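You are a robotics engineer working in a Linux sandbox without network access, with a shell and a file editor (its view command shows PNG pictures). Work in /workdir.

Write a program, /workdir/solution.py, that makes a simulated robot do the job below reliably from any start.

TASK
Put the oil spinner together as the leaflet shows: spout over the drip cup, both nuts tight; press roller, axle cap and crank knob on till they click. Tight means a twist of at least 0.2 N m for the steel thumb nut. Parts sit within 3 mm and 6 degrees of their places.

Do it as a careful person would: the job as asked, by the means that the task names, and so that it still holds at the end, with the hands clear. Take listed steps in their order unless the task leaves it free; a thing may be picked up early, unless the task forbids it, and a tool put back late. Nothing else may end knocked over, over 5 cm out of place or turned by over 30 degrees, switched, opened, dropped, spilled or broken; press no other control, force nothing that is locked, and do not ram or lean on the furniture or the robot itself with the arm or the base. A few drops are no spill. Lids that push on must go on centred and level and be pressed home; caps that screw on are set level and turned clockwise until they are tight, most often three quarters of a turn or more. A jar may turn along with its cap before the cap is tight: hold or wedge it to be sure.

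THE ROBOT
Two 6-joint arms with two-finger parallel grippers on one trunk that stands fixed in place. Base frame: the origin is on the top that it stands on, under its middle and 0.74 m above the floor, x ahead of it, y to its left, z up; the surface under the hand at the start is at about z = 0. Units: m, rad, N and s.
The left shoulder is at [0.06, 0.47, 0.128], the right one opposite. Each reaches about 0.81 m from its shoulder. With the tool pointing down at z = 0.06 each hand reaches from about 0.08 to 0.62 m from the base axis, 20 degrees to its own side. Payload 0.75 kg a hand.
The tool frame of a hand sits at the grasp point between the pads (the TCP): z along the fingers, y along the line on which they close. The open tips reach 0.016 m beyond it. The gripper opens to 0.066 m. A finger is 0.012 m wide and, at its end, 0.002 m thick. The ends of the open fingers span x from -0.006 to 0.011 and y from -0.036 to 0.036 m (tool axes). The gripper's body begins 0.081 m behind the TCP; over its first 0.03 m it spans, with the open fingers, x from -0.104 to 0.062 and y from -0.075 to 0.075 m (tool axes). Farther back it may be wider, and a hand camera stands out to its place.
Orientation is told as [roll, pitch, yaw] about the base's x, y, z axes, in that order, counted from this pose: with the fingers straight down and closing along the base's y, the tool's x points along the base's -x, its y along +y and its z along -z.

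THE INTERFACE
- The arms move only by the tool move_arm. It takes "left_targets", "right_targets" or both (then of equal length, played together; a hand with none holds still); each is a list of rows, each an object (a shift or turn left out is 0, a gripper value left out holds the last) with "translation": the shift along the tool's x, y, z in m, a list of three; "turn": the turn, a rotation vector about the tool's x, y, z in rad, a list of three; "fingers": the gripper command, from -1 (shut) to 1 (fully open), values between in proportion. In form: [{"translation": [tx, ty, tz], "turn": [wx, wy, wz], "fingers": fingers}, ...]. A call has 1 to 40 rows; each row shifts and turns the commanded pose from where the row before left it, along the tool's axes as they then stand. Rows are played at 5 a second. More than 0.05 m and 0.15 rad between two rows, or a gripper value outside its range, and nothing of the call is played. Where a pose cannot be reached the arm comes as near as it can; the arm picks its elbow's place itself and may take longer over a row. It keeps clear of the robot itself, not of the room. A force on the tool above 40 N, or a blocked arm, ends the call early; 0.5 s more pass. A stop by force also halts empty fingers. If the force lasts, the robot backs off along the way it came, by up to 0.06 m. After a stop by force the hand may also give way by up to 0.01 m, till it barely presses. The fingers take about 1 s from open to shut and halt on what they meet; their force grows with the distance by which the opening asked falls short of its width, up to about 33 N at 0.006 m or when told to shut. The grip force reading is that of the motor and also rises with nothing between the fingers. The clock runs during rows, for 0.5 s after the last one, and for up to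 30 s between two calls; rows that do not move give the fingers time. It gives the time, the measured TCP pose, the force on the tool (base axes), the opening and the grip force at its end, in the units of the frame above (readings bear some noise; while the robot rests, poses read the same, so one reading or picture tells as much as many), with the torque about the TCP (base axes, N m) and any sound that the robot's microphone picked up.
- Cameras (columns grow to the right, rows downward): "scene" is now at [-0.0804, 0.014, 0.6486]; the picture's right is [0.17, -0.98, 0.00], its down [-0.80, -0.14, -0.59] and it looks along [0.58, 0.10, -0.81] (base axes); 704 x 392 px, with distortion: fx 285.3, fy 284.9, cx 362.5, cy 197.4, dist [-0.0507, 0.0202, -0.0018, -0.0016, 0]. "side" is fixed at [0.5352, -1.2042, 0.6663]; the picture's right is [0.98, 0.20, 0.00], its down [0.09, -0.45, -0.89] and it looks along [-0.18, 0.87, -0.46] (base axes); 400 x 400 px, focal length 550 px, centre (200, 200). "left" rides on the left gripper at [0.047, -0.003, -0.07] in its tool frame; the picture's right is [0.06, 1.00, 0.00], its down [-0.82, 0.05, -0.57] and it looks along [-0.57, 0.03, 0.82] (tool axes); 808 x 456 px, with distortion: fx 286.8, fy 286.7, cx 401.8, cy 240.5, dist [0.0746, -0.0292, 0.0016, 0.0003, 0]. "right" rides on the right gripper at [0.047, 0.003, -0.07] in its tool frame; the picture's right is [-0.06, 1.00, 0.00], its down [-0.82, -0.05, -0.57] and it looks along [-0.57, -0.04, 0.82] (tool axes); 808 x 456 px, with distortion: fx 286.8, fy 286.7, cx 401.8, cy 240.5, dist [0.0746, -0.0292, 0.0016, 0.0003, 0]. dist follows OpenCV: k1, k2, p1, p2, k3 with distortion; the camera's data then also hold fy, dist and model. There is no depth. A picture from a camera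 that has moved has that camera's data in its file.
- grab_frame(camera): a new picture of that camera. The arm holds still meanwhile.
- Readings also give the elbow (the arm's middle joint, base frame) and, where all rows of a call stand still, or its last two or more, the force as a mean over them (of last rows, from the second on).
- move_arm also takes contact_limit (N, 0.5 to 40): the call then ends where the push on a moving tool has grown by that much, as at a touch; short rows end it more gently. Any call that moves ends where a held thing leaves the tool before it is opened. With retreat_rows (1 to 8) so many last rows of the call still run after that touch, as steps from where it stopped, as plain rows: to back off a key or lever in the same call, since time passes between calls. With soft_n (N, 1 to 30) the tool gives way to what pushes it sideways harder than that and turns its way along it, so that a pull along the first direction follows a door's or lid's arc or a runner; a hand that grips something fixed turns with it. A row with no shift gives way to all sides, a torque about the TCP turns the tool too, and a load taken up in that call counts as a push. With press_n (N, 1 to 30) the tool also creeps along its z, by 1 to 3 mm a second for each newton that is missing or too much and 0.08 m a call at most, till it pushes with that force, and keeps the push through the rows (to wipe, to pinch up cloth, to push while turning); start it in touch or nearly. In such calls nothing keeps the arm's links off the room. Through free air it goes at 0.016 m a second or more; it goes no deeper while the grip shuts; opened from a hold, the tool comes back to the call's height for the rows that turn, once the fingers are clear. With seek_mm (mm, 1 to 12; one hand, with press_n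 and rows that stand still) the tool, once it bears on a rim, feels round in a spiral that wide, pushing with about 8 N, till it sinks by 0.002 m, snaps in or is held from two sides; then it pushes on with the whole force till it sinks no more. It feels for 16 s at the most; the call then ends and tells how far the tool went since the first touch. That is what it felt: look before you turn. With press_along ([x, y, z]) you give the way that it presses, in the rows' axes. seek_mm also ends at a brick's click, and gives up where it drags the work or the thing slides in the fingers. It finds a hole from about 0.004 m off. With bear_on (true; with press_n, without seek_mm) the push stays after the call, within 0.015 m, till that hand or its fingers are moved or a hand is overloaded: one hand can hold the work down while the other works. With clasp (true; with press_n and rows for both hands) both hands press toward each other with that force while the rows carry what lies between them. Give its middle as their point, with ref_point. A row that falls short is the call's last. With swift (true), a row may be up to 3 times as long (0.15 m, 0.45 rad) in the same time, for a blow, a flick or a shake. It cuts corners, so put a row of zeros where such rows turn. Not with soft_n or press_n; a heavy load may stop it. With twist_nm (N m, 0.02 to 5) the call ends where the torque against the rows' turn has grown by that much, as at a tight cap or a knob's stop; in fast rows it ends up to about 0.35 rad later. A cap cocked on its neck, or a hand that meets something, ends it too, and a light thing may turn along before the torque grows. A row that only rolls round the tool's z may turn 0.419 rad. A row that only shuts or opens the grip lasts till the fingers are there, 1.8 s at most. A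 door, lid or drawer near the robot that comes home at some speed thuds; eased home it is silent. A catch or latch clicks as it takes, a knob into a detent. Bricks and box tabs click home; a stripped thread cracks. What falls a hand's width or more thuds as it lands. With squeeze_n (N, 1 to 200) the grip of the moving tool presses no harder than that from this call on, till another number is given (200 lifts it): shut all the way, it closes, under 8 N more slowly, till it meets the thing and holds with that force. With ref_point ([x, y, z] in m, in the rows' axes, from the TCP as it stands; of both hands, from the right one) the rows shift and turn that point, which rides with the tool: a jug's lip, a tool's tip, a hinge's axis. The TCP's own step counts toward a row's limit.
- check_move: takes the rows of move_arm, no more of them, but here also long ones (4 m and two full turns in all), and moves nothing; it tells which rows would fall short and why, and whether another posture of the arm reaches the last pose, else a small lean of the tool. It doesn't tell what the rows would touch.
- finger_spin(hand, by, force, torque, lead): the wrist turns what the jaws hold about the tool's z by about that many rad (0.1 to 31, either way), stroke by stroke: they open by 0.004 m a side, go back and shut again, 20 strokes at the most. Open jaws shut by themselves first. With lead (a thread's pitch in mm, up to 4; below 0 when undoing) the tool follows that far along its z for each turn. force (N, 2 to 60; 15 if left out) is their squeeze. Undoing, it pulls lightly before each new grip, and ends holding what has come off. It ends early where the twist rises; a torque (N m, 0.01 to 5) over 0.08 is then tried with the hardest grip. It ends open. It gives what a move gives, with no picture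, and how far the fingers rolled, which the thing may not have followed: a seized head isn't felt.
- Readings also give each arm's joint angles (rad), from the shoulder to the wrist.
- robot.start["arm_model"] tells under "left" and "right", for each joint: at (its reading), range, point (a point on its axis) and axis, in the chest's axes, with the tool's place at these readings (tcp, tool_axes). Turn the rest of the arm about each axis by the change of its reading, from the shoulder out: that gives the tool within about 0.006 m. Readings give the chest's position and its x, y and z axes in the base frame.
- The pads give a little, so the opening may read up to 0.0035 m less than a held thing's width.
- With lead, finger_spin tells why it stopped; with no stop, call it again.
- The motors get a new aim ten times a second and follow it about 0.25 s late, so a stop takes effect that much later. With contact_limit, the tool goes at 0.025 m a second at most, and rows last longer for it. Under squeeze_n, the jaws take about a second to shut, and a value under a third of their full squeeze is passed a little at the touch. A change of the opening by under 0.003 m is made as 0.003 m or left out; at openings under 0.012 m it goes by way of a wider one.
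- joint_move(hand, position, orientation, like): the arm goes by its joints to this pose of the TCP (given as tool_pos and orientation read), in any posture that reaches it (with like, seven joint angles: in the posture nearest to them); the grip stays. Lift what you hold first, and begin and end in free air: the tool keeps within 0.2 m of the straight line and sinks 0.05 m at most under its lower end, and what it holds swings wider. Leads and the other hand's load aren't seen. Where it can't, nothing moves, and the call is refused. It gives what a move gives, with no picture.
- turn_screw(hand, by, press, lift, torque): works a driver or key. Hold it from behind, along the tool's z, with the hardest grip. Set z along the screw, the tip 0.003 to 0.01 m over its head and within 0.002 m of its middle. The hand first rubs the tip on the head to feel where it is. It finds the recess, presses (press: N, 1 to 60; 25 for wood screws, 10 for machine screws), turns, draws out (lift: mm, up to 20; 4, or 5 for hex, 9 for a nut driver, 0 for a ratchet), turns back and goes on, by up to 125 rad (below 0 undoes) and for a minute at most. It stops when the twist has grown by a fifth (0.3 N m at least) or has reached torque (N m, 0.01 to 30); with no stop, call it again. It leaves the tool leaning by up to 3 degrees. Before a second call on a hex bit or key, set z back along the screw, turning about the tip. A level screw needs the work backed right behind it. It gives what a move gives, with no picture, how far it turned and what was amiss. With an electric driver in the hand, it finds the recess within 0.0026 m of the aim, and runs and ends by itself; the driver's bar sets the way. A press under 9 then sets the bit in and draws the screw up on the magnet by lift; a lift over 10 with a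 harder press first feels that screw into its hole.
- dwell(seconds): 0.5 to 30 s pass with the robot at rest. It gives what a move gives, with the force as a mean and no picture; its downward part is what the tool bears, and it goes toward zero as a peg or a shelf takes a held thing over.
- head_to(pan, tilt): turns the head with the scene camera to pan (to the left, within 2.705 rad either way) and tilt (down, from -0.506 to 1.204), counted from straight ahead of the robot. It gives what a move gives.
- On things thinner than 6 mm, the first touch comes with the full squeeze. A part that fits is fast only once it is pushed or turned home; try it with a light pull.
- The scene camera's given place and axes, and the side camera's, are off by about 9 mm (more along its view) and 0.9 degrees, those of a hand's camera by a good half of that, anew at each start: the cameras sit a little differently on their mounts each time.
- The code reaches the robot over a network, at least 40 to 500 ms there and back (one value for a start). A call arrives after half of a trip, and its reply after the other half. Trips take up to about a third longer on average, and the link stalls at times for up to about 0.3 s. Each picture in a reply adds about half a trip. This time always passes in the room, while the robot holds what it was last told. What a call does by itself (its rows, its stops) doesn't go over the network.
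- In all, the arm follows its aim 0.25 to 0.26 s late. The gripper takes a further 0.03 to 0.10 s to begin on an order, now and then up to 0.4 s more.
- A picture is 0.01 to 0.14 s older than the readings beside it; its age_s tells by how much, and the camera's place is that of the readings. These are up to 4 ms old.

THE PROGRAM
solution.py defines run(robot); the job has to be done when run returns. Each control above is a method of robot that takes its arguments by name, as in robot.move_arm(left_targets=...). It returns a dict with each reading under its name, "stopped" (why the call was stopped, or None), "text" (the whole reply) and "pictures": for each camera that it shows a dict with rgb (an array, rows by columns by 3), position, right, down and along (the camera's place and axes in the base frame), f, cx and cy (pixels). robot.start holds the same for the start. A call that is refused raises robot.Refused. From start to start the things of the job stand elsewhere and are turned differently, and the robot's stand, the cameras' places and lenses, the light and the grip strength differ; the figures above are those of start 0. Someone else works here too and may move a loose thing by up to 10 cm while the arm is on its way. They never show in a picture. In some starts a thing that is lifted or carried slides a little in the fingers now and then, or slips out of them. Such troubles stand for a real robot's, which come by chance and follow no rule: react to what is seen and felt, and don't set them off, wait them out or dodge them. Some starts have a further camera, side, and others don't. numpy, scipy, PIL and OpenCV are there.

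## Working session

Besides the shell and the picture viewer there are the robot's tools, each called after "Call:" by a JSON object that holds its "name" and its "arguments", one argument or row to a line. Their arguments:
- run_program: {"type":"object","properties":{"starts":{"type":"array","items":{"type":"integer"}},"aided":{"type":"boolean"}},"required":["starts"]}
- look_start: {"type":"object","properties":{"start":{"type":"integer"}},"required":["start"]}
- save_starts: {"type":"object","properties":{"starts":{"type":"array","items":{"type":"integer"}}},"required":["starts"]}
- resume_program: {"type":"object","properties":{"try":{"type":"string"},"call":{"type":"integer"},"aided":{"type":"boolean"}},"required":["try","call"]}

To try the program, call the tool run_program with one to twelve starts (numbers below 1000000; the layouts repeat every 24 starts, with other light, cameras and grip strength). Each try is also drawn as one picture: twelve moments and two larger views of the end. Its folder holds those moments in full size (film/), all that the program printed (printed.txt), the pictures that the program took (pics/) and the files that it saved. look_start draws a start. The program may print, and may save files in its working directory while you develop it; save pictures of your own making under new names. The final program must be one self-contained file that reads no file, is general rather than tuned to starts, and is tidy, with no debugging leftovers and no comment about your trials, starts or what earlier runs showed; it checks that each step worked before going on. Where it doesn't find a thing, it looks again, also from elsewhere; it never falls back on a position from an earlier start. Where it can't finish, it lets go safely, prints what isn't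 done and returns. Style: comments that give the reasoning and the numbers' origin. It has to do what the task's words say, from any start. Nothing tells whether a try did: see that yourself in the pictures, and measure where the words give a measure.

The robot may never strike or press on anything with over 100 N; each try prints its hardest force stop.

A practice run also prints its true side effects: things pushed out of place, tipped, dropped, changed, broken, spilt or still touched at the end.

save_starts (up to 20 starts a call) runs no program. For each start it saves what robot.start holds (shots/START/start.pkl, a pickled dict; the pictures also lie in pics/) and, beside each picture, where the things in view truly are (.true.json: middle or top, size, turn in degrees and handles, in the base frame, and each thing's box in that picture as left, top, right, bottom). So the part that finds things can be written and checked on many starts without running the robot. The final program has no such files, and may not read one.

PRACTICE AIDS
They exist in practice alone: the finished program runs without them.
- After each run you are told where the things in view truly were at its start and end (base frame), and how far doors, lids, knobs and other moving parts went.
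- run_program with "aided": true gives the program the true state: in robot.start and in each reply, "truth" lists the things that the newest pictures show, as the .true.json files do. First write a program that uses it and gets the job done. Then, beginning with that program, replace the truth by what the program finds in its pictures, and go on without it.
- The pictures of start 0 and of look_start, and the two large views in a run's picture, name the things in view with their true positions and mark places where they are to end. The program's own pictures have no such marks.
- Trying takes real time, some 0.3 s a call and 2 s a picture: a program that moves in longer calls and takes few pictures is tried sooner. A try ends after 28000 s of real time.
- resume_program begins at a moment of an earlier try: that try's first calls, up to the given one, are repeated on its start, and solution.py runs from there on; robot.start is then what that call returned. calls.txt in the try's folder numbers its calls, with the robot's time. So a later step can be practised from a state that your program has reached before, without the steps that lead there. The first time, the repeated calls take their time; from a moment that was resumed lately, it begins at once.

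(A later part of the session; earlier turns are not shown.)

```bash
cd /workdir && sed -n 262,378p src/h_job.py; sed -n 625,660p src/h_job.py; cat src/i_run.py
```

```text
            self.take(thing, move, start.lift)
            if move.final:
                return move
            thing = self.set_down(move.arm, move.target)
        raise Mishap(f"no grip takes the {thing.part.name} to its place")

    def goal_for(self, router, step, room, seat):
        """The router's stop at the step's place."""
        tilts = tilt_of(router.grasps[0])
        extra = self.wrench_prices(tilts, room, seat)[:, None] if step.part is NUT else 0.0
        return router.stop(seat, room, step.lift, extra + 0.6 * np.maximum(tilts / DEG - step.steepest, 0))

    def wrench_prices(self, tilts, room, seat):
        """For each arm and tilt, a price for the strokes that a nut takes. An upright hand only has to roll."""
        arcs = np.array([[-np.diff(free_arc(arm, room, seat, wrench_at(tilt)))[0] if 0 <= tilt < 50 * DEG else 0.0
                          for tilt in tilts] for arm in self.arms])
        prices = 40 / (arcs + 0.01) + 25 * (tilts != 0)
        return np.where(arcs > 0.7, prices - prices.min(), np.inf)

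    def make_way(self):
        """Moves to free places those parts that the growing spinner would box in before their turn comes."""
        fitted, waiting = [], list(self.loose)
        for step in STEPS:
            seat = self.seat_of(step, fitted)
            thing = self.nearest(waiting, step, seat)
            if thing:
                waiting.remove(thing)
                spinner = [(BASE, self.base)] + [(other.part.body, self.base @ other.pose) for other in fitted]
                router = Router.for_loose(self.arms, thing, self.failed)
                later = self.room(things=spinner + [(other.part.body, other.pose) for other in waiting])
                price = router.cheapest_of([router.stop(thing.pose, later)])[2]
                note("later", thing.part.name, price)
                if price > 4 and router.cheapest_of([router.stop(thing.pose, self.room(thing))])[2] < price - 1:
                    if not thing.oriented and thing.lean:
                        self.inspect(thing)
                    start = router.stop(thing.pose, self.room(thing))
                    goal = router.stop(self.base @ seat, self.room(things=spinner + self.things(thing)[1:]), step.lift)
                    move = router.first_move(start, goal, direct=False)
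                    if move:
                        self.take(thing, move, start.lift)
                        waiting.append(self.set_down(move.arm, move.target))
                        waiting[-1].oriented = thing.oriented
            fitted.append(Thing(step.part, seat))

    # ------------------------------------------------------------ fitting

    def mount(self, arm, step, heading):
        """Centres the held part over its place and lowers it there."""
        held, part, drift = arm.held, step.part, np.zeros(2)

        def seat():
            return shift(*drift) @ self.base @ self.seat_of(step) @ spin(Z, heading)

        def tool_at(height, aside=(0, 0)):
            return seat() @ shift(*aside, height) @ inv(held.pose)

        def place():
            return (inv(seat()) @ arm.pose @ held.pose)[:3, 3]

        def height():
            return place()[Z]

        def measure():
            """Whether the hand's camera makes out the base past the part.

            What is left of the arm's errors shows as a drift of the spinner round the seat, and is allowed for.
            """
            view = arm.look()
            if self.track_load(arm, view) > 8 * DEG:    # more than the way in was planned for
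                raise Mishap(f"the {part.name} has turned in the fingers")
            screen = Body().joined([(part.body, view.tool @ held.pose)])
            seen = self.track_base([view], screen)
            pivot = self.base @ self.seat_of(step)
            near = fit([view], self.assembly(), self.base, (0.01, 0.01, 0.2, 1.5, 1.5, 1), screen, pivot=pivot)
            drift[:] = (near.pose @ self.seat_of(step) - pivot)[:2, 3] * (near.support > 0.4)
            note("   drift", near.support, near.count, (near.pose @ self.seat_of(step) - pivot)[:3, 3] / MM)
            show(view, [(part.body, view.tool @ held.pose), (self.assembly(), near.pose)])
            note("   off", step_of(inv(seat()) @ view.tool @ held.pose) / np.repeat([DEG, MM], 3))
            return seen

        self.approach(arm, tool_at(0), step.lift)
        if not measure() and self.spot_base():
            raise Mishap("the base has been moved")
        # Aiming 9 mm down the pin presses with some 10 N if the part lands on top, which its grip still bears.
        # A part that has gone on trails that aim by up to 2.5 mm; one that has not stays on the pin's taper.
        entered = max(step.depth - 5.5 * MM, min(step.depth, 4 * MM))
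        aside, misses = (0, 0), []
        for _ in range(10):
            arm.glide(tool_at(step.depth + 2 * HOVER, aside), 0.3)    # a long way down may overshoot by 6 mm
            measure()
            miss = arm.settle(tool_at(step.depth + HOVER, aside), held.pose[:3, 3], 0.7 * MM,
                              (2 if part.is_round else 0.3) * DEG)
            note("settled", length(miss[:2]) / MM, (height() - step.depth) / MM)
            if length(miss[:2]) > 1.3 * MM:    # it has sunk onto the pin on its way
                note("RESETTLE")
                continue
            arm.glide(tool_at(max(step.depth - 9 * MM, -2 * MM), aside), 0.15, free=False)
            note("in", (height() - step.depth) / MM, step_of(inv(seat()) @ arm.pose @ held.pose) / np.repeat([DEG, MM], 3), arm.reading("contact_force"))
            if entered < height() < step.depth - 2.5 * MM:    # on the taper, or only trailing: the same push tells
                aside = place()[:2]
                arm.glide(tool_at(height() - 8 * MM, aside), 0.15, free=False)
                note("in2", (height() - step.depth) / MM, step_of(inv(seat()) @ arm.pose @ held.pose) / np.repeat([DEG, MM], 3), arm.reading("contact_force"))
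            if height() < entered:
                break
            note("BLOCKED")
            misses.append(place() - (0, 0, step.depth))
            arm.glide(tool_at(step.depth + 3 * HOVER, aside), 0.3)
            aside = likeliest_aim(np.array(misses), unit((inv(seat()) @ arm.pose)[:2, X]))
        else:
            raise Mishap(f"the {part.name} does not go onto its pin")
        if step.depth > 8 * MM:
            arm.glide(tool_at(0, aside), 0.2, free=False)
            note("down", step_of(inv(seat()) @ arm.pose @ held.pose) / np.repeat([DEG, MM], 3), arm.reading("contact_force"))
        # A part that binds on its pins is righted and worked down by small moves and twists, under a light push.
        for k, way in enumerate(np.arange(12) * 135 * DEG):
            if part is not DRUM and height() > (NEARLY_DOWN - MM if step.clicks else 3 * MM):
                lean, middle = step_of(inv(seat()) @ arm.pose @ held.pose)[:2], (place()[:2] + aside) / 2
            if arm.has_lost_load:
                self.lose(arm.held.part, arm.pose[:3, 3])
                arm.held = None
            if arm.errand:
                self.failed.append(arm.errand[0])
                if not arm.held:
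                    arm.grip(min(max(arm.opening + 2 * PLAY, 40 * MM), FULL_OPENING))
                arm.withdraw(free=False)
            if arm.held:
                thing = self.set_down(arm)
                thing.oriented = thing.part.mark is None
        if self.base is not None:
            self.go_home()

    def persist(self, action, *arguments):
        """Whether the action has worked in the end. After a mishap it begins anew with clear hands."""
        for attempt in range(ATTEMPTS):
            try:
                if attempt:
                    self.clear_hands()
                if attempt and self.head is not None:
                    self.follow_base()
                action(*arguments)
                return True
            except (Mishap, ValueError, LookupError) as trouble:    # the last two from a picture that shows nothing
                print(f"Trouble: {trouble}.")
                note("MISHAP", trouble, "" if isinstance(trouble, Mishap) else traceback.format_exc())
        return False

def run(robot):
    job, left = Job(robot), list(STEPS)
    if job.persist(job.survey, [step.part for step in STEPS]):
        job.persist(job.make_way)
        while left and job.persist(job.do, left[0]):
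            left.pop(0)
    if not job.persist(job.clear_hands):
        print("Not done: the hands could not be brought clear.")
    if left:
        print("Not done:", ", ".join(step.part.name for step in left) + ".")
    else:
        print("The oil spinner is put together.")
```

```bash
cd /workdir && cat src/f_plan.py
```

```text
# ---------------------------------------------------------------- room to move

class Hull:
    """A convex piece of the hand or its load, in the tool's frame."""

    def __init__(self, corners):
        self.corners = corners
        self.planes = np.unique(ConvexHull(corners).equations.round(6), axis=0).astype(np.float32)

    @classmethod
    def tapered(cls, *sections):
        """From cross-sections (z, x from, x to, y from, y to), in mm."""
        return cls(np.array([(x, y, z) for z, *sides in sections for x, y in box(*sides)]) * MM)

    @classmethod
    def round_load(cls, part, grip):
        """An upright prism round a part, which sits at grip in the tool's frame."""
        plan = part.body.cloud[:, :2]
        plan = np.unique(plan[(plan @ ring(1, 0, 16)[0][:, :2].T).argmax(0)], axis=0)
        return cls(apply(grip, np.vstack([np.c_[plan, np.full(len(plan), z)] for z in (0, part.height)])))

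    def distance(self, points):
        return (points @ self.planes[:, :3].T + self.planes[:, 3]).max(-1)


# From the gripper's given sizes and its pictures. A finger's y counts outwards from its pad.
FINGERTIP = Hull.tapered((15.5, -2, 11.5, 0, 2.5), (-32, -22, 22, 0, 24))
FINGER_ROOT = Hull.tapered((-32, -22, 22, 0, 24), (-48, -28, 40, 0, 42), (-81, -38, 55, 0, 42))
GRIPPER = [Hull.tapered((-81, -45, 62, -75, 75), (-125, -45, 62, -75, 75)),       # rail
           Hull.tapered((-81, -104, -30, -30, 30), (-150, -104, -30, -30, 30)),   # the bracket beside it
           Hull.tapered((-125, -45, 45, -45, 45), (-240, -45, 45, -45, 45))]      # wrist
FOREARM_RADIUS = 40 * MM
FAR_ENOUGH = 30 * MM    # gaps are not told apart beyond this
SLIM = 4 * MM           # the fingertips' place is known that much better than the rest of the hand's

# The robot's own standing parts, measured in the pictures: the mast, which leans back, and the arms' feet.
# An arm keeps some 25 mm off its own foot, so the feet are taken to be as wide as the plates under them.
ROBOT = Body(Tube(52, 0, 85), Tube(32, 60, 400, turn=spin(Y, -20 * DEG), at=(20, 0, 0)),
             *[Tube(105, 0, 170, at=(60, y, 0)) for y in (-470, 470)])


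def hand_gap(poses, opening, points, load=None):
    """The least distance from the hand, and its load, to any of the points, for each tool pose."""
    hulls = [FINGERTIP, FINGER_ROOT, *GRIPPER] + ([load] if load else [])
    corners = np.vstack([hull.corners for hull in hulls] + [(0, -0.075, 0)])
    low, high = corners.min(0) - FAR_ENOUGH, corners.max(0) + FAR_ENOUGH
    gaps = np.full(len(poses), FAR_ENOUGH)
    for first in range(0, len(poses), 32):
        some = poses[first:first + 32]
        bounds = apply(some, corners).reshape(-1, 3)
        near = points[((points > bounds.min(0) - FAR_ENOUGH) & (points < bounds.max(0) + FAR_ENOUGH)).all(1)]
        local = apply(inv(some), near).astype(np.float32)
        inside = ((local > low) & (local < high)).all(-1)
        local = local[inside]
        mirrored = np.c_[local[:, X], abs(local[:, Y]) - np.float32(opening / 2), local[:, Z]]
        distances = np.full(inside.shape, FAR_ENOUGH)
        distances[inside] = np.min([FINGERTIP.distance(mirrored) + SLIM, FINGER_ROOT.distance(mirrored)]
                                   + [hull.distance(local) for hull in hulls[2:]], axis=0)
        gaps[first:first + 32] = distances.min(1, initial=FAR_ENOUGH)
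    return gaps


def hand_corners(opening, load=None):
    """The corners of the fingertips, and those of all the rest."""
    tips, roots = (np.vstack([(hull.corners + [0, opening / 2, 0]) * [1, side, 1] for side in (-1, 1)])
                   for hull in (FINGERTIP, FINGER_ROOT))
    return tips, np.vstack([roots] + [hull.corners for hull in GRIPPER + ([load] if load else [])])


class Room:
    """What the hands have to keep clear of: points on things, the table and the wall behind the leaflet."""

    def __init__(self, points, wall, floor=0.0):
        self.points, self.wall, self.floor = points, wall, floor

    def above(self, floor):
        """The room for a hand that takes something from that level as it would from the table."""
        return Room(self.points[self.points[:, Z] > floor + 2 * MM], self.wall, floor)

    @cached_property
    def plan(self):
        return cKDTree(self.points[self.points[:, Z] < 0.15, :2])

    def gap(self, arm, angles, opening, load=None):
        """The distance to things and the wall, and the height of the lowest corner, for each set of angles."""
        elbow, wrist, tool = (arm.root @ pose for pose in links(angles + arm.zeros))
        tips, rest = (apply(tool, corners) for corners in hand_corners(opening, load))
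        gaps = np.minimum(hand_gap(tool, opening, self.points, load),
                          self.wall - np.maximum(tips[..., X].max(1), rest[..., X].max(1)))
        forearm = np.linspace(elbow[:, :3, 3], wrist[:, :3, 3], 8)[2:]
        gaps = np.minimum(gaps, self.tall_tree.query(forearm, distance_upper_bound=0.08)[0].min(0) - FOREARM_RADIUS)
        return gaps, np.minimum(tips[..., Z].min(1) + SLIM, rest[..., Z].min(1))

    @cached_property
    def tall_tree(self):
        return cKDTree(self.points[self.points[:, Z] > 0.08])

    def way(self, arm, goal, opening, load=None):
        """Stations (joint angles) of a short, free way to the goal, or None."""
        ends = np.array([arm.angles, goal])
        end_places = arm.pose_at(ends)[:, :3, 3]

        def leeway(angles):
            gaps, heights = self.gap(arm, angles, opening, load)
            return np.minimum(gaps, heights / 3)    # well above the table, where a small part may lie unseen

        def detours(end):
            pose = arm.pose_at(end)
            inward = unit((arm.root[:3, 3] - pose[:3, 3]) * [1, 1, 0])
            rise, pull = grid([0, 0.03, 0.06, 0.1, 0.15, 0.2], [0, 0.04, 0.09, 0.16])
            angles, spare = arm.solve(shift(pull * inward[X], pull * inward[Y], rise) @ pose)
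            return [end] + list(angles[1:][spare[1:] > 0])

        def travel(start, end):
            return length((end - start) * [0.4, 0.4, 0.3, 0.15, 0.15, 0.08])

        def free(start, end):
            key = start.tobytes() + end.tobytes()
            if key not in known:
                angles = np.linspace(start, end, int(travel(start, end) / 0.012) + 2)
                # The arm trails its path by up to 10 mm; near the ends it goes slowly and may pass closer.
                from_ends = length(arm.pose_at(angles)[:, None, :3, 3] - end_places)
                known[key] = (leeway(angles) >= np.minimum((at_ends - 2 * MM + 0.1 * from_ends).min(1), 18 * MM)).all()
            return known[key]

        def shortened(stations):
            if len(stations) == 1:
                return stations
            farthest = max((k for k in range(2, len(stations)) if free(stations[0], stations[k])), default=1)
            return stations[:1] + shortened(stations[farthest:])

        known, at_ends = {}, leeway(ends)
        ways = [(ends[0], up, down, ends[1]) for up in detours(ends[0]) for down in detours(ends[1])]
        for stations in sorted(ways, key=lambda way: sum(map(travel, way, way[1:]))):
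            if free(*stations[:2]) and free(*stations[2:]) and free(*stations[1:3]):
                return [stations[0]] + [b for a, b in zip(stations, stations[1:]) if travel(a, b) > 0]
        # Out of a tight corner, branches are grown from both ends by random steps, rather up than down.
        trees = [[ends[0]]], [[ends[1]]]
        for side in (0, 1) * 500:
            branch = trees[side][RANDOM.integers(len(trees[side]))]
            pose, step = arm.pose_at(branch[-1]), RANDOM.normal([0, 0, 0, 0, 0, 0.04], np.repeat([8 * DEG, 0.06], 3))
            station, spare = arm.solve(about(pose[:3, 3], nudge(step)) @ pose)
            if spare > 0 and free(branch[-1], station):
                trees[side].append(branch + [station])
                other = min(trees[1 - side], key=lambda other: travel(other[-1], station))
                out, back = (other, trees[side][-1]) if side else (trees[side][-1], other)
                if free(out[-1], back[-1]):
                    note("GROWN", len(trees[0]), len(trees[1]), len(out), len(back))
                    return shortened(out + back[::-1])
        return None


# ---------------------------------------------------------------- grips and routes

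TILTS = np.array([-40, -30, -20, -10, 0, 8, 15, 22, 30, 37, 45, 55]) * DEG   # positive lowers the camera's side
SIDE_TILTS = np.r_[70:181:15, 195:311:15] * DEG
PLAY = 7 * MM       # between each open pad and the part
# Between the hand and other things; the smaller ones if nothing else goes. The hulls are some 5 mm oversize.
LEAST_GAPS = np.array([6, 2, -4]) * MM
REGRIP = 10.0       # the price of setting a part down and taking it again; the other prices count against it


def open_for(part):
    return min(part.width * MM + 2 * PLAY, FULL_OPENING)


def pad_of(part):
    """The point of the tool that comes to lie between the pads on the part: 4 mm up from the fingertips."""
    return np.array([part.pad, 0, 11.5]) * MM


def lift_for(part):
    """From the grip up to where the fingertips are well above the part."""
    return max(part.height - part.floor * MM + 35 * MM, 55 * MM)


def tilt_of(tools):
    return np.arctan2(-tools[..., Z, X], -tools[..., Z, Z]).round(6)


def grasps_of(part, tilts):
    """Tool frames in the part's frame, grips by tilts, and which of them the part's own shape allows."""
    hands = spin(Y, -tilts) @ DOWNWARD @ shift(*-pad_of(part))
    tips = apply(hands, FINGERTIP.corners[FINGERTIP.corners[:, Z] > 0])[..., Z]
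    heights = np.select([np.cos(tilts) > 0.5, np.cos(tilts) < -0.5],
                        [part.floor * MM - tips.min(1), part.height - part.floor * MM - tips.max(1)], part.height / 2)
    x, y, heading = np.array(part.grips).T
    grasps = (shift(x * MM, y * MM) @ spin(Z, heading))[:, None] @ shift(z=heights) @ hands
    allowed = hand_gap(grasps.reshape(-1, 4, 4), open_for(part), part.body.cloud) > SLIM + 0.5 * MM
    return grasps, allowed.reshape(grasps.shape[:2])


def wrench_at(tilt):
    """The tool in the frame of a nut that it spins."""
    return grasps_of(SPUN_NUT, np.array([tilt]))[0][0, 0]


@dataclass
class Move:
    arm: Arm
    grasp: np.ndarray    # the tool in the part's frame as it is taken
    target: np.ndarray   # where the part is brought
    final: bool


@dataclass
class Stop:
    """A place where a part is taken or put down, with a price for each arm, grip and tilt."""

    pose: np.ndarray
    lift: float          # how far the hand goes straight up and down there
    room: Room
    prices: np.ndarray
    checked: np.ndarray  # for each arm, whether nearness is in the prices yet


class Router:
    """Finds the cheapest chain of grips that takes a part from where it lies to its goal.

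    Prices are for lean, stretch and nearness to other things, and for being like a tool pose that has failed.
    A move costs the prices at both its ends. Nearness is slow to work out, so it is added only where it counts.
    """

    def __init__(self, arms, part, grasps, allowed, failed, least_gap, slack=0.0):
        self.arms, self.part, self.grasps, self.allowed, self.failed = arms, part, grasps, allowed, failed
        self.least_gap = least_gap
        self.slack = slack    # how much nearer to the table than planned a hand may be once it holds the part

    @classmethod
    def for_loose(cls, arms, thing, failed, least_gap=LEAST_GAPS[0]):
        tilts = np.r_[TILTS, SIDE_TILTS] if thing.lean else TILTS
        return cls(arms, thing.part, *grasps_of(thing.part, tilts), failed, least_gap)

    @classmethod
    def for_given(cls, arm, grasps, failed):
        return cls([arm], arm.held.part, grasps, np.ones(grasps.shape[:2], bool), failed, LEAST_GAPS[-1], 3 * MM)

    @classmethod
    def for_held(cls, arm, failed):
        """The grip is given, but a round part may still be put down at any heading."""
        headings = HEADINGS if arm.held.part.is_round else HEADINGS[:1]
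        return cls.for_given(arm, (spin(Z, headings) @ inv(arm.held.pose))[:, None], failed)

    def stop(self, pose, room, lift=None, extra=0.0):
        lift = lift or lift_for(self.part)
        tools = pose @ self.grasps
        usable = self.allowed & (abs(tools[..., Z, Y]) < 0.5) & (tools[..., Z, Z] < -0.45)
        tools, prices = tools[usable], np.full((len(self.arms),) + usable.shape, np.inf)
        tilt, roll = tilt_of(tools) / DEG, np.arcsin(tools[:, Z, Y]) / DEG
        tips, rest = (apply(tools, corners)[..., Z].min(1) - room.floor + self.slack
                      for corners in hand_corners(open_for(self.part)))
        common = (0.025 * abs(tilt) + 0.05 * np.maximum(-tilt, 0) + 0.3 * np.maximum(abs(roll) - 7, 0)
                  + np.where((tips > 0.3 * MM) & (rest > 6 * MM), 0, np.inf))
        for other in self.failed:
            alike = np.einsum("nij,ij->n", tools[:, :3, :3], other[:3, :3]) > 1 + 2 * np.cos(26 * DEG)
            common += 6 * (alike & (length(tools[:, :3, 3] - other[:3, 3]) < 30 * MM))
        for arm, own in zip(self.arms, prices):
            (angles, spare), spare_above = arm.solve(tools), arm.solve(shift(z=lift) @ tools)[1]
            spare = np.minimum(spare, spare_above)
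            price = 0.5 * angles[:, 3] ** 2 + 0.15 * angles[:, 5] ** 2 + np.maximum(2 - spare / SUPPLE, 0) ** 2
            own[usable] = np.where(spare > 0, common + price, np.inf)
        return Stop(pose, lift, room, prices + extra, np.zeros(len(self.arms), bool))

    def check(self, stop, number):
        """Raises an arm's prices by how near its open hand comes to other things on its way down."""
        arm, usable = self.arms[number], np.isfinite(stop.prices[number])
        gaps = np.full(usable.sum(), FAR_ENOUGH)
        for rise in span(0, stop.lift, 35 * MM):
            left = gaps > self.least_gap
            if left.any():
                angles = arm.solve(shift(z=rise) @ stop.pose @ self.grasps[usable][left])[0]
                gaps[left] = np.minimum(gaps[left], stop.room.gap(arm, angles, open_for(self.part))[0])
        prices = 4 * np.maximum((22 * MM - gaps) / (16 * MM), 0) ** 2 + 3 * np.maximum(3 - gaps / MM, 0)
        stop.prices[number][usable] += np.where(gaps > self.least_gap, prices, np.inf)
        stop.checked[number] = True

    def cheapest_of(self, stops):
        """The stop, the grasp and the price that are best for a single taking or putting down."""
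        while stops:
            stop = min(stops, key=lambda stop: stop.prices.min() + 0.5 * (not stop.checked.all()))
            arm, grip, tilt = np.unravel_index(stop.prices.argmin(), stop.prices.shape)
            if stop.checked[arm] or not np.isfinite(stop.prices.min()):
                return stop, self.grasps[grip, tilt], stop.prices.min()
            self.check(stop, arm)
        return None, None, np.inf

    def spots(self, room, leans):
        """Stops at free places on the table, the roomier the cheaper."""
        part, found = self.part, []
        x, y = grid(span(0.09, 0.45, 0.03), span(-0.39, 0.39, 0.03))
        for lean in leans:
            plan = apply(part.resting(lean), part.body.cloud)[:, :2]
            plan = plan[ConvexHull(plan).vertices]
            plan = np.vstack([np.linspace(a, b, 1 + int(length(b - a) / 0.02), endpoint=False)
                              for a, b in zip(plan, np.roll(plan, 1, 0))] + [(0, 0)])
            yaws = HEADINGS[:1] if part.is_round and lean != LYING else HEADINGS[::2]
            for yaw in yaws:
                stands = shift(x, y) @ spin(Z, yaw)
                free = room.plan.query(apply(stands, np.c_[plan, np.zeros(len(plan))])[..., :2])[0].min(1)
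                price = 30 * np.maximum(0.07 - free, 0)
                chosen, apart = [], 0.04 if len(yaws) == 1 else 0.08
                for k in np.argsort(price + 0.1 * abs(y)):
                    if free[k] > 18 * MM and all(np.hypot(x[k] - x[j], y[k] - y[j]) > apart for j in chosen):
                        chosen.append(k)
                found += [self.stop(stands[k] @ part.resting(lean), room, extra=price[k]) for k in chosen]
        return found

    def first_move(self, start, goal, direct=True):
        """The first move of the cheapest chain, or None. Without direct the chain has a stop on the table."""
        stops = [start, goal]
        chain, total = self.cheapest_chain(stops, 1) if direct else (None, np.inf)
        if total > REGRIP + 2:
            lean = round(lean_of(start.pose) / LYING) * LYING
            stops += self.spots(goal.room, {*self.part.rests, lean} if lean else [UPRIGHT])
            other, other_total = self.cheapest_chain(stops, 3 + (lean == UPTURNED))
            chain, total = (other, other_total) if other_total < total else (chain, total)
        if chain is None:
            return None
        arm, kind, stop = chain[0]
        grip, tilt = ((start.prices[arm, :, kind].argmin(), kind) if self.part.is_round
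                      else np.unravel_index(kind, self.allowed.shape))
        note("chain", self.part.name, total, [(self.arms[a].side, k) for a, k, _ in chain])
        return Move(self.arms[arm], self.grasps[grip, tilt], stops[stop].pose, stop == 1)

    def cheapest_chain(self, stops, most):
        """The cheapest chain from the first stop to the second, as [(arm, kind of grasp, stop)], and its price.

        It has one move if most is 1, else from two up to most.
        """
        while True:
            # A round part may be put down at another heading, so only the tilt has to match at both ends.
            prices = np.array([(stop.prices.min(1) if self.part.is_round else stop.prices.reshape(len(self.arms), -1))
                               + 0.5 * ~stop.checked[:, None] for stop in stops]).reshape(len(stops), -1)
            reached, history, best = np.r_[0, np.full(len(stops) - 1, np.inf)], [], (np.inf, 0)
            for count in range(1, most + 1):
                taken = reached[:, None] + prices
                put = taken.min(0) + prices
                history.append((taken.argmin(0), put.argmin(1)))
                reached = put.min(1)
                if (count > 1 or most == 1) and reached[1] < best[0]:
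                    best = (reached[1], count)
                reached[:2] = np.inf
                reached += REGRIP
            if best[1] == 0:
                return None, np.inf
            chain, stop, unchecked = [], 1, set()
            for source, way in history[best[1] - 1::-1]:
                arm, kind = divmod(way[stop], prices.shape[1] // len(self.arms))
                chain.insert(0, (arm, kind, stop))
                unchecked |= {(end, arm) for end in (stop, source[way[stop]]) if not stops[end].checked[arm]}
                stop = source[way[stop]]
            if not unchecked:
                return chain, best[0]
            for stop, arm in unchecked:
                self.check(stops[stop], arm)


def free_arc(arm, room, axis, grasp):
    """The widest range of headings (high, low) through which the open hand can go round a nut at that grasp."""
    headings = np.arange(0, 720, 4) * DEG
    angles, spare = arm.solve(axis @ spin(Z, headings) @ grasp)
    usable = (spare > 0) & (abs(angles[:, 3]) < 1.3) & (abs(angles[:, 5]) < 2.7)
    usable[:90][usable[:90]] = usable[90:][usable[90:]] = room.gap(arm, angles[:90][usable[:90]], open_for(NUT))[0] > 9 * MM
    for least in np.array([1, 0.75, 0.5, 0.25]) * SUPPLE:    # the arm stretches further only to make up a radian
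        widest = max(np.split(np.arange(len(headings)), np.flatnonzero(~usable | (spare < least))), key=len)
        if len(widest) > 15:
            break
    return (headings[widest[-1]], headings[widest[1]]) if len(widest) > 1 else (0.0, 0.0)
```

```bash
cd /workdir && cat src/g_bench.py
```

```text
# ---------------------------------------------------------------- the bench

# How far off the arms may be, from the robot's description: the shoulder's frame, the joints' zeros, the camera.
ERROR_SPREAD = np.repeat([0.3 * DEG, 4 * MM, 2.5 * DEG, 2.5 * DEG, 0.6 * DEG, 5 * MM], 3)
SIGHT = unit(np.array([-0.36, 0, 0.93]))    # tool frame: the middle of what the open fingers leave in view
CALIBRATION_VIEWS = 8

# Places (x, y) that the left hand looks at to see its half of the table, and then to see behind things.
LOOKOUTS = [(0.5, 0.05), (0.52, 0.33), (0.32, 0.3), (0.1, 0.2)]
FURTHER_LOOKOUTS = [(0.2, 0.02), (0.4, 0.18), (0.6, 0.22), (0.45, 0.48), (0.26, 0.46), (0.1, 0.33)]


def whitener(weight, turn, place):
    """Scales a pose's error to unit size, given a fit's weight and what no picture can better."""
    floor = np.diag(np.repeat([turn, place], 3) ** 2)
    return np.linalg.cholesky(np.linalg.inv(np.linalg.inv(weight + np.eye(6)) + floor)).T


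class Bench:
    """The robot at its table, and what is known of the things on it."""

    def __init__(self, robot):
        self.link = Link(robot)
        self.arms = [Arm(self.link, side) for side in ("left", "right")]
        self.base = self.leaflet = None
        self.head = None    # where the head's camera truly is, once the survey is over
        self.loose, self.fitted = [], []
        self.last_seen = np.array([0.3, 0.0, 0.0])    # where a search for a lost part begins
        self.tumbled = set()                          # the parts that may have fallen over
        self.vanished = []                            # things that a near view did not bear out
        self.robot_cloud = ROBOT.surface(12 * MM)

    def things(self, without=None):
        """Bodies and poses (room) of all that is on the table."""
        return ([(BASE, self.base)] + [(t.part.body, self.base @ t.pose) for t in self.fitted if t is not without]
                + [(t.part.body, t.pose) for t in self.loose if t is not without])

    def assembly(self, without=None):
        """The base and what is fitted to it, as one body."""
        return BASE.joined([(thing.part.body, thing.pose) for thing in self.fitted if thing is not without])

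    @property
    def fixtures(self):
        return [(LEAFLET, self.leaflet), (ROBOT, EYE)]

    def around(self, thing=None):
        """All that could hide the thing, as one body."""
        return Body().joined(self.things(thing) + self.fixtures)

    def room(self, without=None, things=None):
        clouds = [apply(pose, body.cloud) for body, pose in things or self.things(without)]
        return Room(np.vstack(clouds + [self.robot_cloud, apply(self.leaflet @ SHEET.pose, SHEET.surface(15 * MM))]),
                    apply(self.leaflet, (LEAFLET_DEPTH, 0, 0))[X])

    # ------------------------------------------------------------ getting about

    def home(self, arm):
        """Joint angles at which the arm is out of the other's way and hides nothing from the head."""
        return arm.solve(arm.root @ shift(0.2, 0, 0.19) @ DOWNWARD)[0]

    def travel(self, arm, goal, opening=None):
        """Takes the hand, and what it holds, to the joint angles by a free way; the other arm makes room first."""
        for other in self.arms:
            if other is not arm and abs(other.angles - self.home(other)).max() > 10 * DEG:
                self.follow_way(other, self.home(other))
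        self.follow_way(arm, goal, opening)

    def approach(self, arm, goal, lift, opening=None):
        """Takes the hand to a place straight above the goal."""
        self.travel(arm, arm.solve(shift(z=lift) @ goal)[0], opening)
        arm.errand = goal, lift

    def go_home(self):
        for arm in self.arms:
            self.follow_way(arm, self.home(arm))

    def follow_way(self, arm, goal, opening=None):
        if arm.adrift:
            with suppress(Mishap):    # it is refused near the robot itself; the guess will do to get away
                arm.take_aim()
        load = arm.held and Hull.round_load(arm.held.part, arm.held.pose)
        stations = self.room().way(arm, goal, max(arm.opening, opening or 0), load)
        if stations is None:
            raise Mishap(f"no free way for the {arm.side} hand")
        if len(stations) > 1:
            arm.drive(arm.swept(stations, 0.7 if load else 1.0), opening=opening)

    def viewpoints(self, arm, point, distances, height=0.0):
        """Free joint angles from which the hand's camera has the point in the clear, and the camera's places."""
        bearing = np.arctan2(*(point - arm.root[:3, 3])[1::-1])
        heading, tilt, roll, distance = grid(bearing + span(-120, 120, 20) * DEG, span(-30, 45, 15) * DEG,
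                                             span(-30, 30, 15) * DEG, distances)
        hands = spin(Z, heading) @ spin(Y, -tilt) @ spin(X, roll) @ DOWNWARD
        eyes = point - distance[:, None] * (hands[:, :3, :3] @ SIGHT)
        hands[:, :3, 3] = eyes - hands[:, :3, :3] @ arm.mount[:3, 3]
        angles, spare = arm.solve(hands)
        usable = (spare > 10 * MM) & (abs(angles[:, 3]) < 1.0) & (hands[:, Z, 3] > height)
        gaps, heights = self.room().gap(arm, angles[usable], FULL_OPENING)
        usable[usable] = (gaps > FAR_ENOUGH - MM) & (heights > 50 * MM)
        return angles[usable], eyes[usable]

    # ------------------------------------------------------------ the arms' errors

    def sight_fingers(self, arm):
        """Where the fingers are, seen from the hand's camera; this tells how the camera sits on the hand."""
        view = arm.look()
        view.pose, view.mount = arm.mount, None
        fingers = Body(*[Wire(*edge) for side in (-1, 1) for edge in finger_edges(view.opening, side)])
        roll, x, y, z = grid(span(-2, 2, 1) * DEG, *[span(-9, 9, 1.5) * MM] * 3)
        light = view.tones[..., 0]
        outlines = np.maximum(light, 0.7 * np.median(light[:150]))    # blots out the edges within the dark fingers
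        pose = view.best_motion(fingers, EYE, shift(x, y, z) @ spin(Z, roll), image=outlines, blur=1.5)
        found = fit([view], fingers, pose, (2, 2, 2, 10, 10, 10), reach=6, pivot=EYE)
        return [(inv(view.pose) @ found.pose, whitener(found.weight, 0.05 * DEG, 0.15 * MM))] * int(found.support > 0.6)

    def sight_base(self, view, doubt):
        """The base as the view shows it, when the camera may point wrong by doubt (degrees)."""
        green = view.tones[..., 2] - 1.5 * view.tones[..., 1]
        pitch, yaw, roll = grid(*[span(-doubt, doubt, 0.8) * DEG] * 2, span(-doubt / 2, doubt / 2, 2) * DEG)
        motions = view.pose @ spin(X, pitch) @ spin(Y, yaw) @ spin(Z, roll) @ inv(view.pose)
        pose = view.best_motion(BASE, self.base, motions, image=green, blur=2)
        return fit([view], BASE, pose, (5, 5, 5, 30, 30, 30), reach=12)

    def calibrate(self):
        """Measures both arms' errors and the base's place by looking at the base from many postures."""
        fingers, sights, views = {arm: [] for arm in self.arms}, {arm: [] for arm in self.arms}, []
        for arm in self.arms:
            for opening in (45 * MM, 25 * MM, FULL_OPENING):
                arm.grip(opening)
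                fingers[arm] += self.sight_fingers(arm)
                self.solve_errors(fingers, sights)
        for arm in self.arms:
            # High enough to clear the posts (168 mm) even with the errors still unknown.
            angles, _ = self.viewpoints(arm, apply(self.base, (0, -0.03, 0.04)), (0.27, 0.36), height=0.22)
            chosen = [angles[length(angles - angles.mean(0)).argmin()]]
            while len(chosen) < CALIBRATION_VIEWS + 4:    # unlike postures, and some to spare
                chosen.append(angles[length((angles[:, None] - chosen) * [2, 2, 1.5, 1, 1, 0.5]).min(1).argmax()])
            spare = chosen[CALIBRATION_VIEWS:]
            for goal in chosen[:1] + sorted(chosen[1:CALIBRATION_VIEWS], key=lambda goal: goal[5]) + spare:
                if len(sights[arm]) < CALIBRATION_VIEWS:
                    self.travel(arm, goal)
                    view = arm.look()
                    found = self.sight_base(view, (12, 7, 4)[min(len(sights[arm]), 2)])
                    note("sight", arm.side, found.support, found.count, step_of(inv(self.base) @ found.pose) / np.repeat([DEG, MM], 3))
                    if found.support > 0.5 and found.count > 100:
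                        scale = whitener(found.weight, 0.07 * DEG, 0.4 * MM)
                        sights[arm].append((view.angles, inv(view.pose) @ found.pose, scale))
                        self.solve_errors(fingers, sights)
                    views.append((arm, view))
            if len(sights[arm]) < CALIBRATION_VIEWS - 3:
                raise Mishap(f"the {arm.side} hand's camera does not make out the base")
        if self.solve_errors(fingers, sights) > 1.6:    # twice the usual
            raise Mishap("the sights of the base do not agree")
        for arm, view in views:
            arm.place_view(view)
        return [view for _, view in views]

    def solve_errors(self, fingers, sights):
        """The arms' errors and the base's place on the table that explain all sights best; gives the misfit."""
        def misfit(values):
            base = shift(*values[:2]) @ spin(Z, values[2])
            result = [(values[:3] - start[:3]) / [0.1, 0.1, 0.3]]
            for arm, errors in zip(self.arms, values[3:].reshape(2, -1)):
                arm.set_errors(errors)
                result += [errors / ERROR_SPREAD] + [scale @ step_of(arm.mount @ seen) for seen, scale in fingers[arm]]
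                if sights[arm]:
                    angles, seen, scale = map(np.array, zip(*sights[arm]))
                    stray = step_of(about(-base[:3, 3], arm.pose_at(angles) @ arm.mount @ seen @ inv(base)))
                    result.append((scale @ stray[..., None]).ravel())
            return np.concatenate(result)

        start = np.r_[self.base[:2, 3], yaw_of(self.base), self.arms[0].errors, self.arms[1].errors]
        values = least_squares(misfit, start, loss="soft_l1", f_scale=2, x_scale=0.01, max_nfev=30).x
        self.base = shift(*values[:2]) @ spin(Z, values[2])
        note("solve", np.sqrt(np.mean(misfit(values) ** 2)))
        return np.sqrt(np.mean(np.minimum(misfit(values) ** 2, 16)))    # a single bad sight is outvoted

    # ------------------------------------------------------------ keeping track of the base

    def track_base(self, views, screen, least=2 * MM):
        """Follows the base, which slides if a hand pushes it; gives whether the views make it out.

        Only the base's own edges count, as the parts on it have play. One close view places it to about a
        millimetre, which is no better than it is known; so a change of less than least is let be.
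        """
        others, spread = screen.joined(self.things()[1:]), (0.01, 0.01, 0.5, 2, 2, 0.5)
        found = fit(views, BASE, self.base, spread, others, reach=4)
        if found.support < 0.5 and found.count > 100:
            x, y, yaw = grid(*[span(-10, 10, 1.5) * MM] * 2, span(-4, 4, 1) * DEG)
            pose = views[0].best_motion(BASE, self.base, about(self.base[:3, 3], shift(x, y) @ spin(Z, yaw)), others)
            other = fit(views, BASE, pose, spread, others, reach=4)
            note("   wide base", found.support, other.support)
            found = other if other.support > found.support + 0.15 else found
        seen = found.support > 0.4 and found.support * found.count > 55
        posts = [(-POST * MM, 0, 0), (POST * MM, 0, 0)]
        moved = length(apply(flattened(found.pose), posts) - apply(self.base, posts)).max()
        note("base", found.support, found.count, step_of(inv(self.base) @ found.pose)[2:] / [DEG, MM, MM, MM], moved / MM)
        if seen and moved > least:
            note("BASE MOVED", moved / MM)
            self.base = flattened(found.pose)
        return seen

    def spot_base(self):
        """Follows the base with the head's camera if it is far from where it was; gives whether it is."""
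        scene = View(self.link.picture("scene"))
        scene.pose = self.head
        here = fit([scene], self.assembly(), self.base, (0.1, 0.1, 0.5, 1.5, 1.5, 1), reach=2)
        there = here if here.support > 0.55 else find_base(scene, self.assembly())
        note("spot", here.support, there.support)
        moved = there.support > max(here.support + 0.15, 0.3)
        self.base = flattened(there.pose) if moved else self.base
        return moved

    def follow_base(self):
        """Makes sure where the base is: roughly with the head's camera, finely with those of the empty hands."""
        self.spot_base()
        views = [view for arm in self.arms for view in self.look_at(arm, apply(self.base, (0, -0.04, 0)), 0.23)]
        if views:
            self.track_base(views, Body(), 0.8 * MM)

    # ------------------------------------------------------------ looking for things

    def look_at(self, arm, point, height=0.13):
        """Views (one, or none) of a point from as nearly above as may be, with the hand over the tallest part."""
        angles, eyes = self.viewpoints(arm, point, (max(0.3, height + 0.14),), height)
        if not len(angles):
            return []
        price = -2 * unit(eyes - point)[:, Z] + 0.15 * length(angles - arm.angles) + 0.2 * length(angles[:, 3::2])
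        self.travel(arm, angles[price.argmin()], FULL_OPENING)
        return [arm.look()]

    def lookouts(self, places):
        return [(arm, np.array([x, side * y, 0])) for arm, side in zip(self.arms[::-1], (-1, 1)) for x, y in places]

    def spot_parts(self, parts, views):
        """Things for those of the parts that the views show."""
        found = find(parts, views, self.things() + self.fixtures, Body().joined(self.fixtures[:1]), self.tumbled)
        for thing in found:
            note("found", thing.part.name, thing.merit, thing.middle, thing.lean)
            if thing.part in (BAR, WHEEL, ROLLER, CAP) and thing.lean == UPRIGHT:    # marks that show from above
                others = [(other.part.body, other.pose) for other in found if other is not thing]
                orient(thing, nearest_views(views, thing.middle, 3), self.around().joined(others))
        return found

    def survey(self, parts):
        """Finds the base and the leaflet with the head's camera, then the arms' errors, then the parts."""
        for arm in self.arms if self.base is None else []:    # at the start the hands are high above everything
            arm.take_aim()
            arm.drive(arm.swept([arm.angles, self.home(arm)]))
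        for pan, tilt in ((0.0, 0.95), (0.3, 0.8), (-0.3, 0.8), (0.0, 1.15)):
            self.link.call("head_to", pan=pan, tilt=tilt)
            scene = View(self.link.picture("scene"))
            found = find_base(scene, BASE)
            if found.support > 0.45:
                break
        else:
            raise Mishap("the spinner's base is nowhere to be seen")
        self.base, self.loose, eye = flattened(found.pose), [], inv(found.pose) @ scene.pose
        scene.pose = self.base @ eye    # the base tells how the head's camera truly points
        self.leaflet = find_leaflet(scene)
        views = self.calibrate()
        scene.pose = self.base @ eye
        self.leaflet = find_leaflet(scene)
        for arm, point in self.lookouts(LOOKOUTS):
            views += self.look_at(arm, point)
        self.loose = self.spot_parts(parts, views)
        self.head = scene.pose

    def look_round(self, point):
        """Views of a point from five unlike sides, with the hands above anything that may lie on the spinner."""
        places = [(arm, angles, unit(eye - point)) for arm in self.arms
                  for angles, eye in zip(*self.viewpoints(arm, point, (0.28, 0.36), 0.23))]
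        if not places:
            return []
        sides = np.array([side for _, _, side in places]) + RANDOM.normal(0, 0.05, (len(places), 3))
        chosen = [sides[:, Z].argmax()]
        while len(chosen) < 5:
            chosen.append((length(sides[:, None] - sides[chosen]).min(1) * sides[:, Z]).argmax())
        views = []
        for arm, angles, _ in sorted((places[k] for k in chosen), key=lambda place: (place[0].side, place[1][5])):
            self.travel(arm, angles, FULL_OPENING)
            views.append(arm.look())
        return views

    def lose(self, part, place):
        self.tumbled.add(part)
        self.last_seen = place

    def hunt(self, part, near):
        """The part in whatever pose it lies near a point, as a list of one thing or none."""
        views = self.look_round(np.r_[near[:2], 0.05])
        dump("hunt", views, [part], near, self.things(), self.leaflet)
        return find_fallen(part, views, self.things(), Body().joined(self.fixtures), near) if views else []

    def sightings(self, parts):
        """Things for the parts, first from where one was last seen and then from farther and farther away."""
        near = self.last_seen
        for part in self.tumbled.intersection(parts):
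            yield from self.hunt(part, near)
        nearest = min(self.arms, key=lambda arm: length(arm.root[:3, 3] - near))
        places = sorted(self.lookouts(LOOKOUTS + FURTHER_LOOKOUTS), key=lambda place: length(place[1] - near))
        for arm, point in [(nearest, near * (1, 1, 0))] + places:
            views = self.look_at(arm, point) if parts else []
            for thing in self.spot_parts(parts, views) if views else []:
                yield from (thing.part in self.tumbled and self.hunt(thing.part, thing.middle)) or [thing]

    def search(self, parts):
        """Adds the parts to the loose things. A faint one, or one that has misled before, waits for a better."""
        doubtful = []
        for thing in self.sightings(parts):
            note("sighted", thing.part.name, thing.merit, thing.middle, lean_of(thing.pose) / DEG, thing.askew)
            misled = sum(length(other.middle - thing.middle) < 9 * MM for other in self.vanished if other.part is thing.part)
            worth, thing.sure = thing.merit - 0.15 * misled, misled > 0 and thing.merit > CERTAIN
            if worth < CERTAIN:
                doubtful.append((worth, thing))
            elif thing.part in parts:
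                parts.remove(thing.part)
                self.loose.append(thing)
        for _, thing in sorted(doubtful, key=lambda doubt: -doubt[0]):
            if thing.part in parts and not any(overlap(thing, other) for other in self.loose):
                parts.remove(thing.part)
                self.loose.append(thing)
        self.tumbled.update(parts)

    def look_closely(self, thing, mark, turns, others):
        """A view from where a mark on the thing would show best, over the turns that it may have."""
        turns, choices = turns[::len(turns) // 12 + 1], []
        for arm in self.arms:
            angles, eyes = self.viewpoints(arm, thing.middle, np.array([0.14, 0.18, 0.23]) + thing.part.radius)
            for k in RANDOM.permutation(len(eyes))[:160]:
                seen = len(mark_outlines(thing, mark, turns, eyes[k], 500, others)[0]) / length(eyes[k] - thing.middle)
                effort = 1 + 0.04 * length(angles[k] - arm.angles) + 0.1 * abs(angles[k, 3])
                choices.append((seen / effort, arm, angles[k]))
        if not choices:
            raise Mishap(f"no hand gets a view of the {thing.part.name}")
        _, arm, angles = max(choices, key=lambda choice: choice[0])
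        self.travel(arm, angles, FULL_OPENING)
        return arm.look()

    def inspect(self, thing):
        """Looks at the thing from one side after another until it is plain which way it faces."""
        views, turns = [], thing.part.turns
        for _ in range(5):
            views.append(self.look_closely(thing, thing.part.mark, turns, self.around(thing)))
            self.measure(thing, views[-1])
            turns = orient(thing, views, self.around(thing))
            if thing.oriented:
                return
        raise Mishap(f"cannot tell which way the {thing.part.name} faces")

    def measure(self, thing, view):
        """Corrects a loose thing's place from a near view, or forgets it if it is no longer there."""
        others = self.around(thing)
        if len(view.outline(thing.part.body, thing.pose, others)[0]) > 30:
            large = thing.part.radius > 50 * MM    # its size tells the distance better than the table's height does
            seen = weigh(view, thing, others, 8, height=1.5 if large else 0.2)
            note("measure", thing.part.name, seen.merit, (seen.middle - thing.middle) / MM)
            show(view, [(thing.part.body, seen.pose)])
            # The farther off the best fit lies, the likelier it is one to a shadow.
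            if seen.merit < CONVINCING * (0.7 + length(seen.middle - thing.middle) / (10 * MM)):
                if thing.sure:
                    return
                self.tumbled.update(other.part for other in self.vanished if other.part is thing.part)
                self.loose.remove(thing)
                self.vanished.append(thing)
                self.last_seen = thing.middle
                raise Mishap(f"the {thing.part.name} is no longer where it was")
            thing.pose = seen.pose
            if thing.part.mark is HOLE: note("   hole", hole_votes(view, thing, others))
            if thing.oriented and thing.part.mark is HOLE and np.diff(hole_votes(view, thing, others)) > 0.6:
                thing.pose = thing.pose @ thing.part.turns[1]
                raise Mishap(f"the {thing.part.name} lies the other way round")
```

```bash
cd /workdir && ls runs/047_start18 runs/047_start18/film; cat /tmp/b1.py
```

```text
runs/047_start18:
calls.txt
film
film.png
pics
printed.txt
solution.py

runs/047_start18/film:
00_0s.png
01_58s.png
02_120s.png
03_204s.png
04_324s.png
05_502s.png
06_777s.png
07_890s.png
08_1033s.png
09_1131s.png
10_1213s.png
11_1296s.png
import sys
sys.argv=['x']
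exec(open('/workdir/dev/kintest.py').read().split("if __name__")[0])
b=K(R(0))
b.base,b.leaflet,b.loose=layout([dict(name='spinner base',centre=[0.284,0.05,0],yaw=-90),dict(name='leaflet',centre=[0.555,0.023],yaw=-90),dict(name='drive roller',centre=[0.416,0.067],yaw=0)])
for st in STEPS[:11]: b.fitted.append(Thing(st.part,b.seat_of(st)))
t=b.loose[0];room=b.room(t);part=t.part
hd,tl,rl=grid(span(0,355,5)*DEG,span(-60,60,5)*DEG,span(-30,30,10)*DEG)
tools=t.pose@shift(z=0.009)@spin(Z,hd)@spin(X,rl)@spin(Y,-tl)@DOWNWARD@shift(*-pad_of(part))
for arm in b.arms:
    a,sp=arm.solve(tools);ok=sp>0
    g,h=room.gap(arm,a[ok],open_for(part))
    up=room.gap(arm,arm.solve(shift(z=0.055)@tools[ok])[0],open_for(part))[0]
    back=room.gap(arm,arm.solve(tools[ok]@shift(z=-0.055))[0],open_for(part))[0]
    free=hand_gap(tools[ok],open_for(part),room.points)
    for r in (0,10,20,30):
        m=(abs(abs(rl[ok])-r*DEG)<0.01)&(h>0)
        for k in np.flatnonzero(m)[np.argsort(-g[m])[:4]]: print(arm.side,r,np.array([hd[ok][k],tl[ok][k],rl[ok][k]])/DEG,'gap',(g[k]/MM).round(1),'hand',(free[k]/MM).round(1),'up',(up[k]/MM).round(1),'back',(back[k]/MM).round(1),a[ok][k]/DEG,round(sp[ok][k]/MM))
g=hand_gap(tools,open_for(part),room.points)
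for k in np.argsort(-g)[:5]: print(np.array([hd[k],tl[k],rl[k]])/DEG,g[k]/MM)
```

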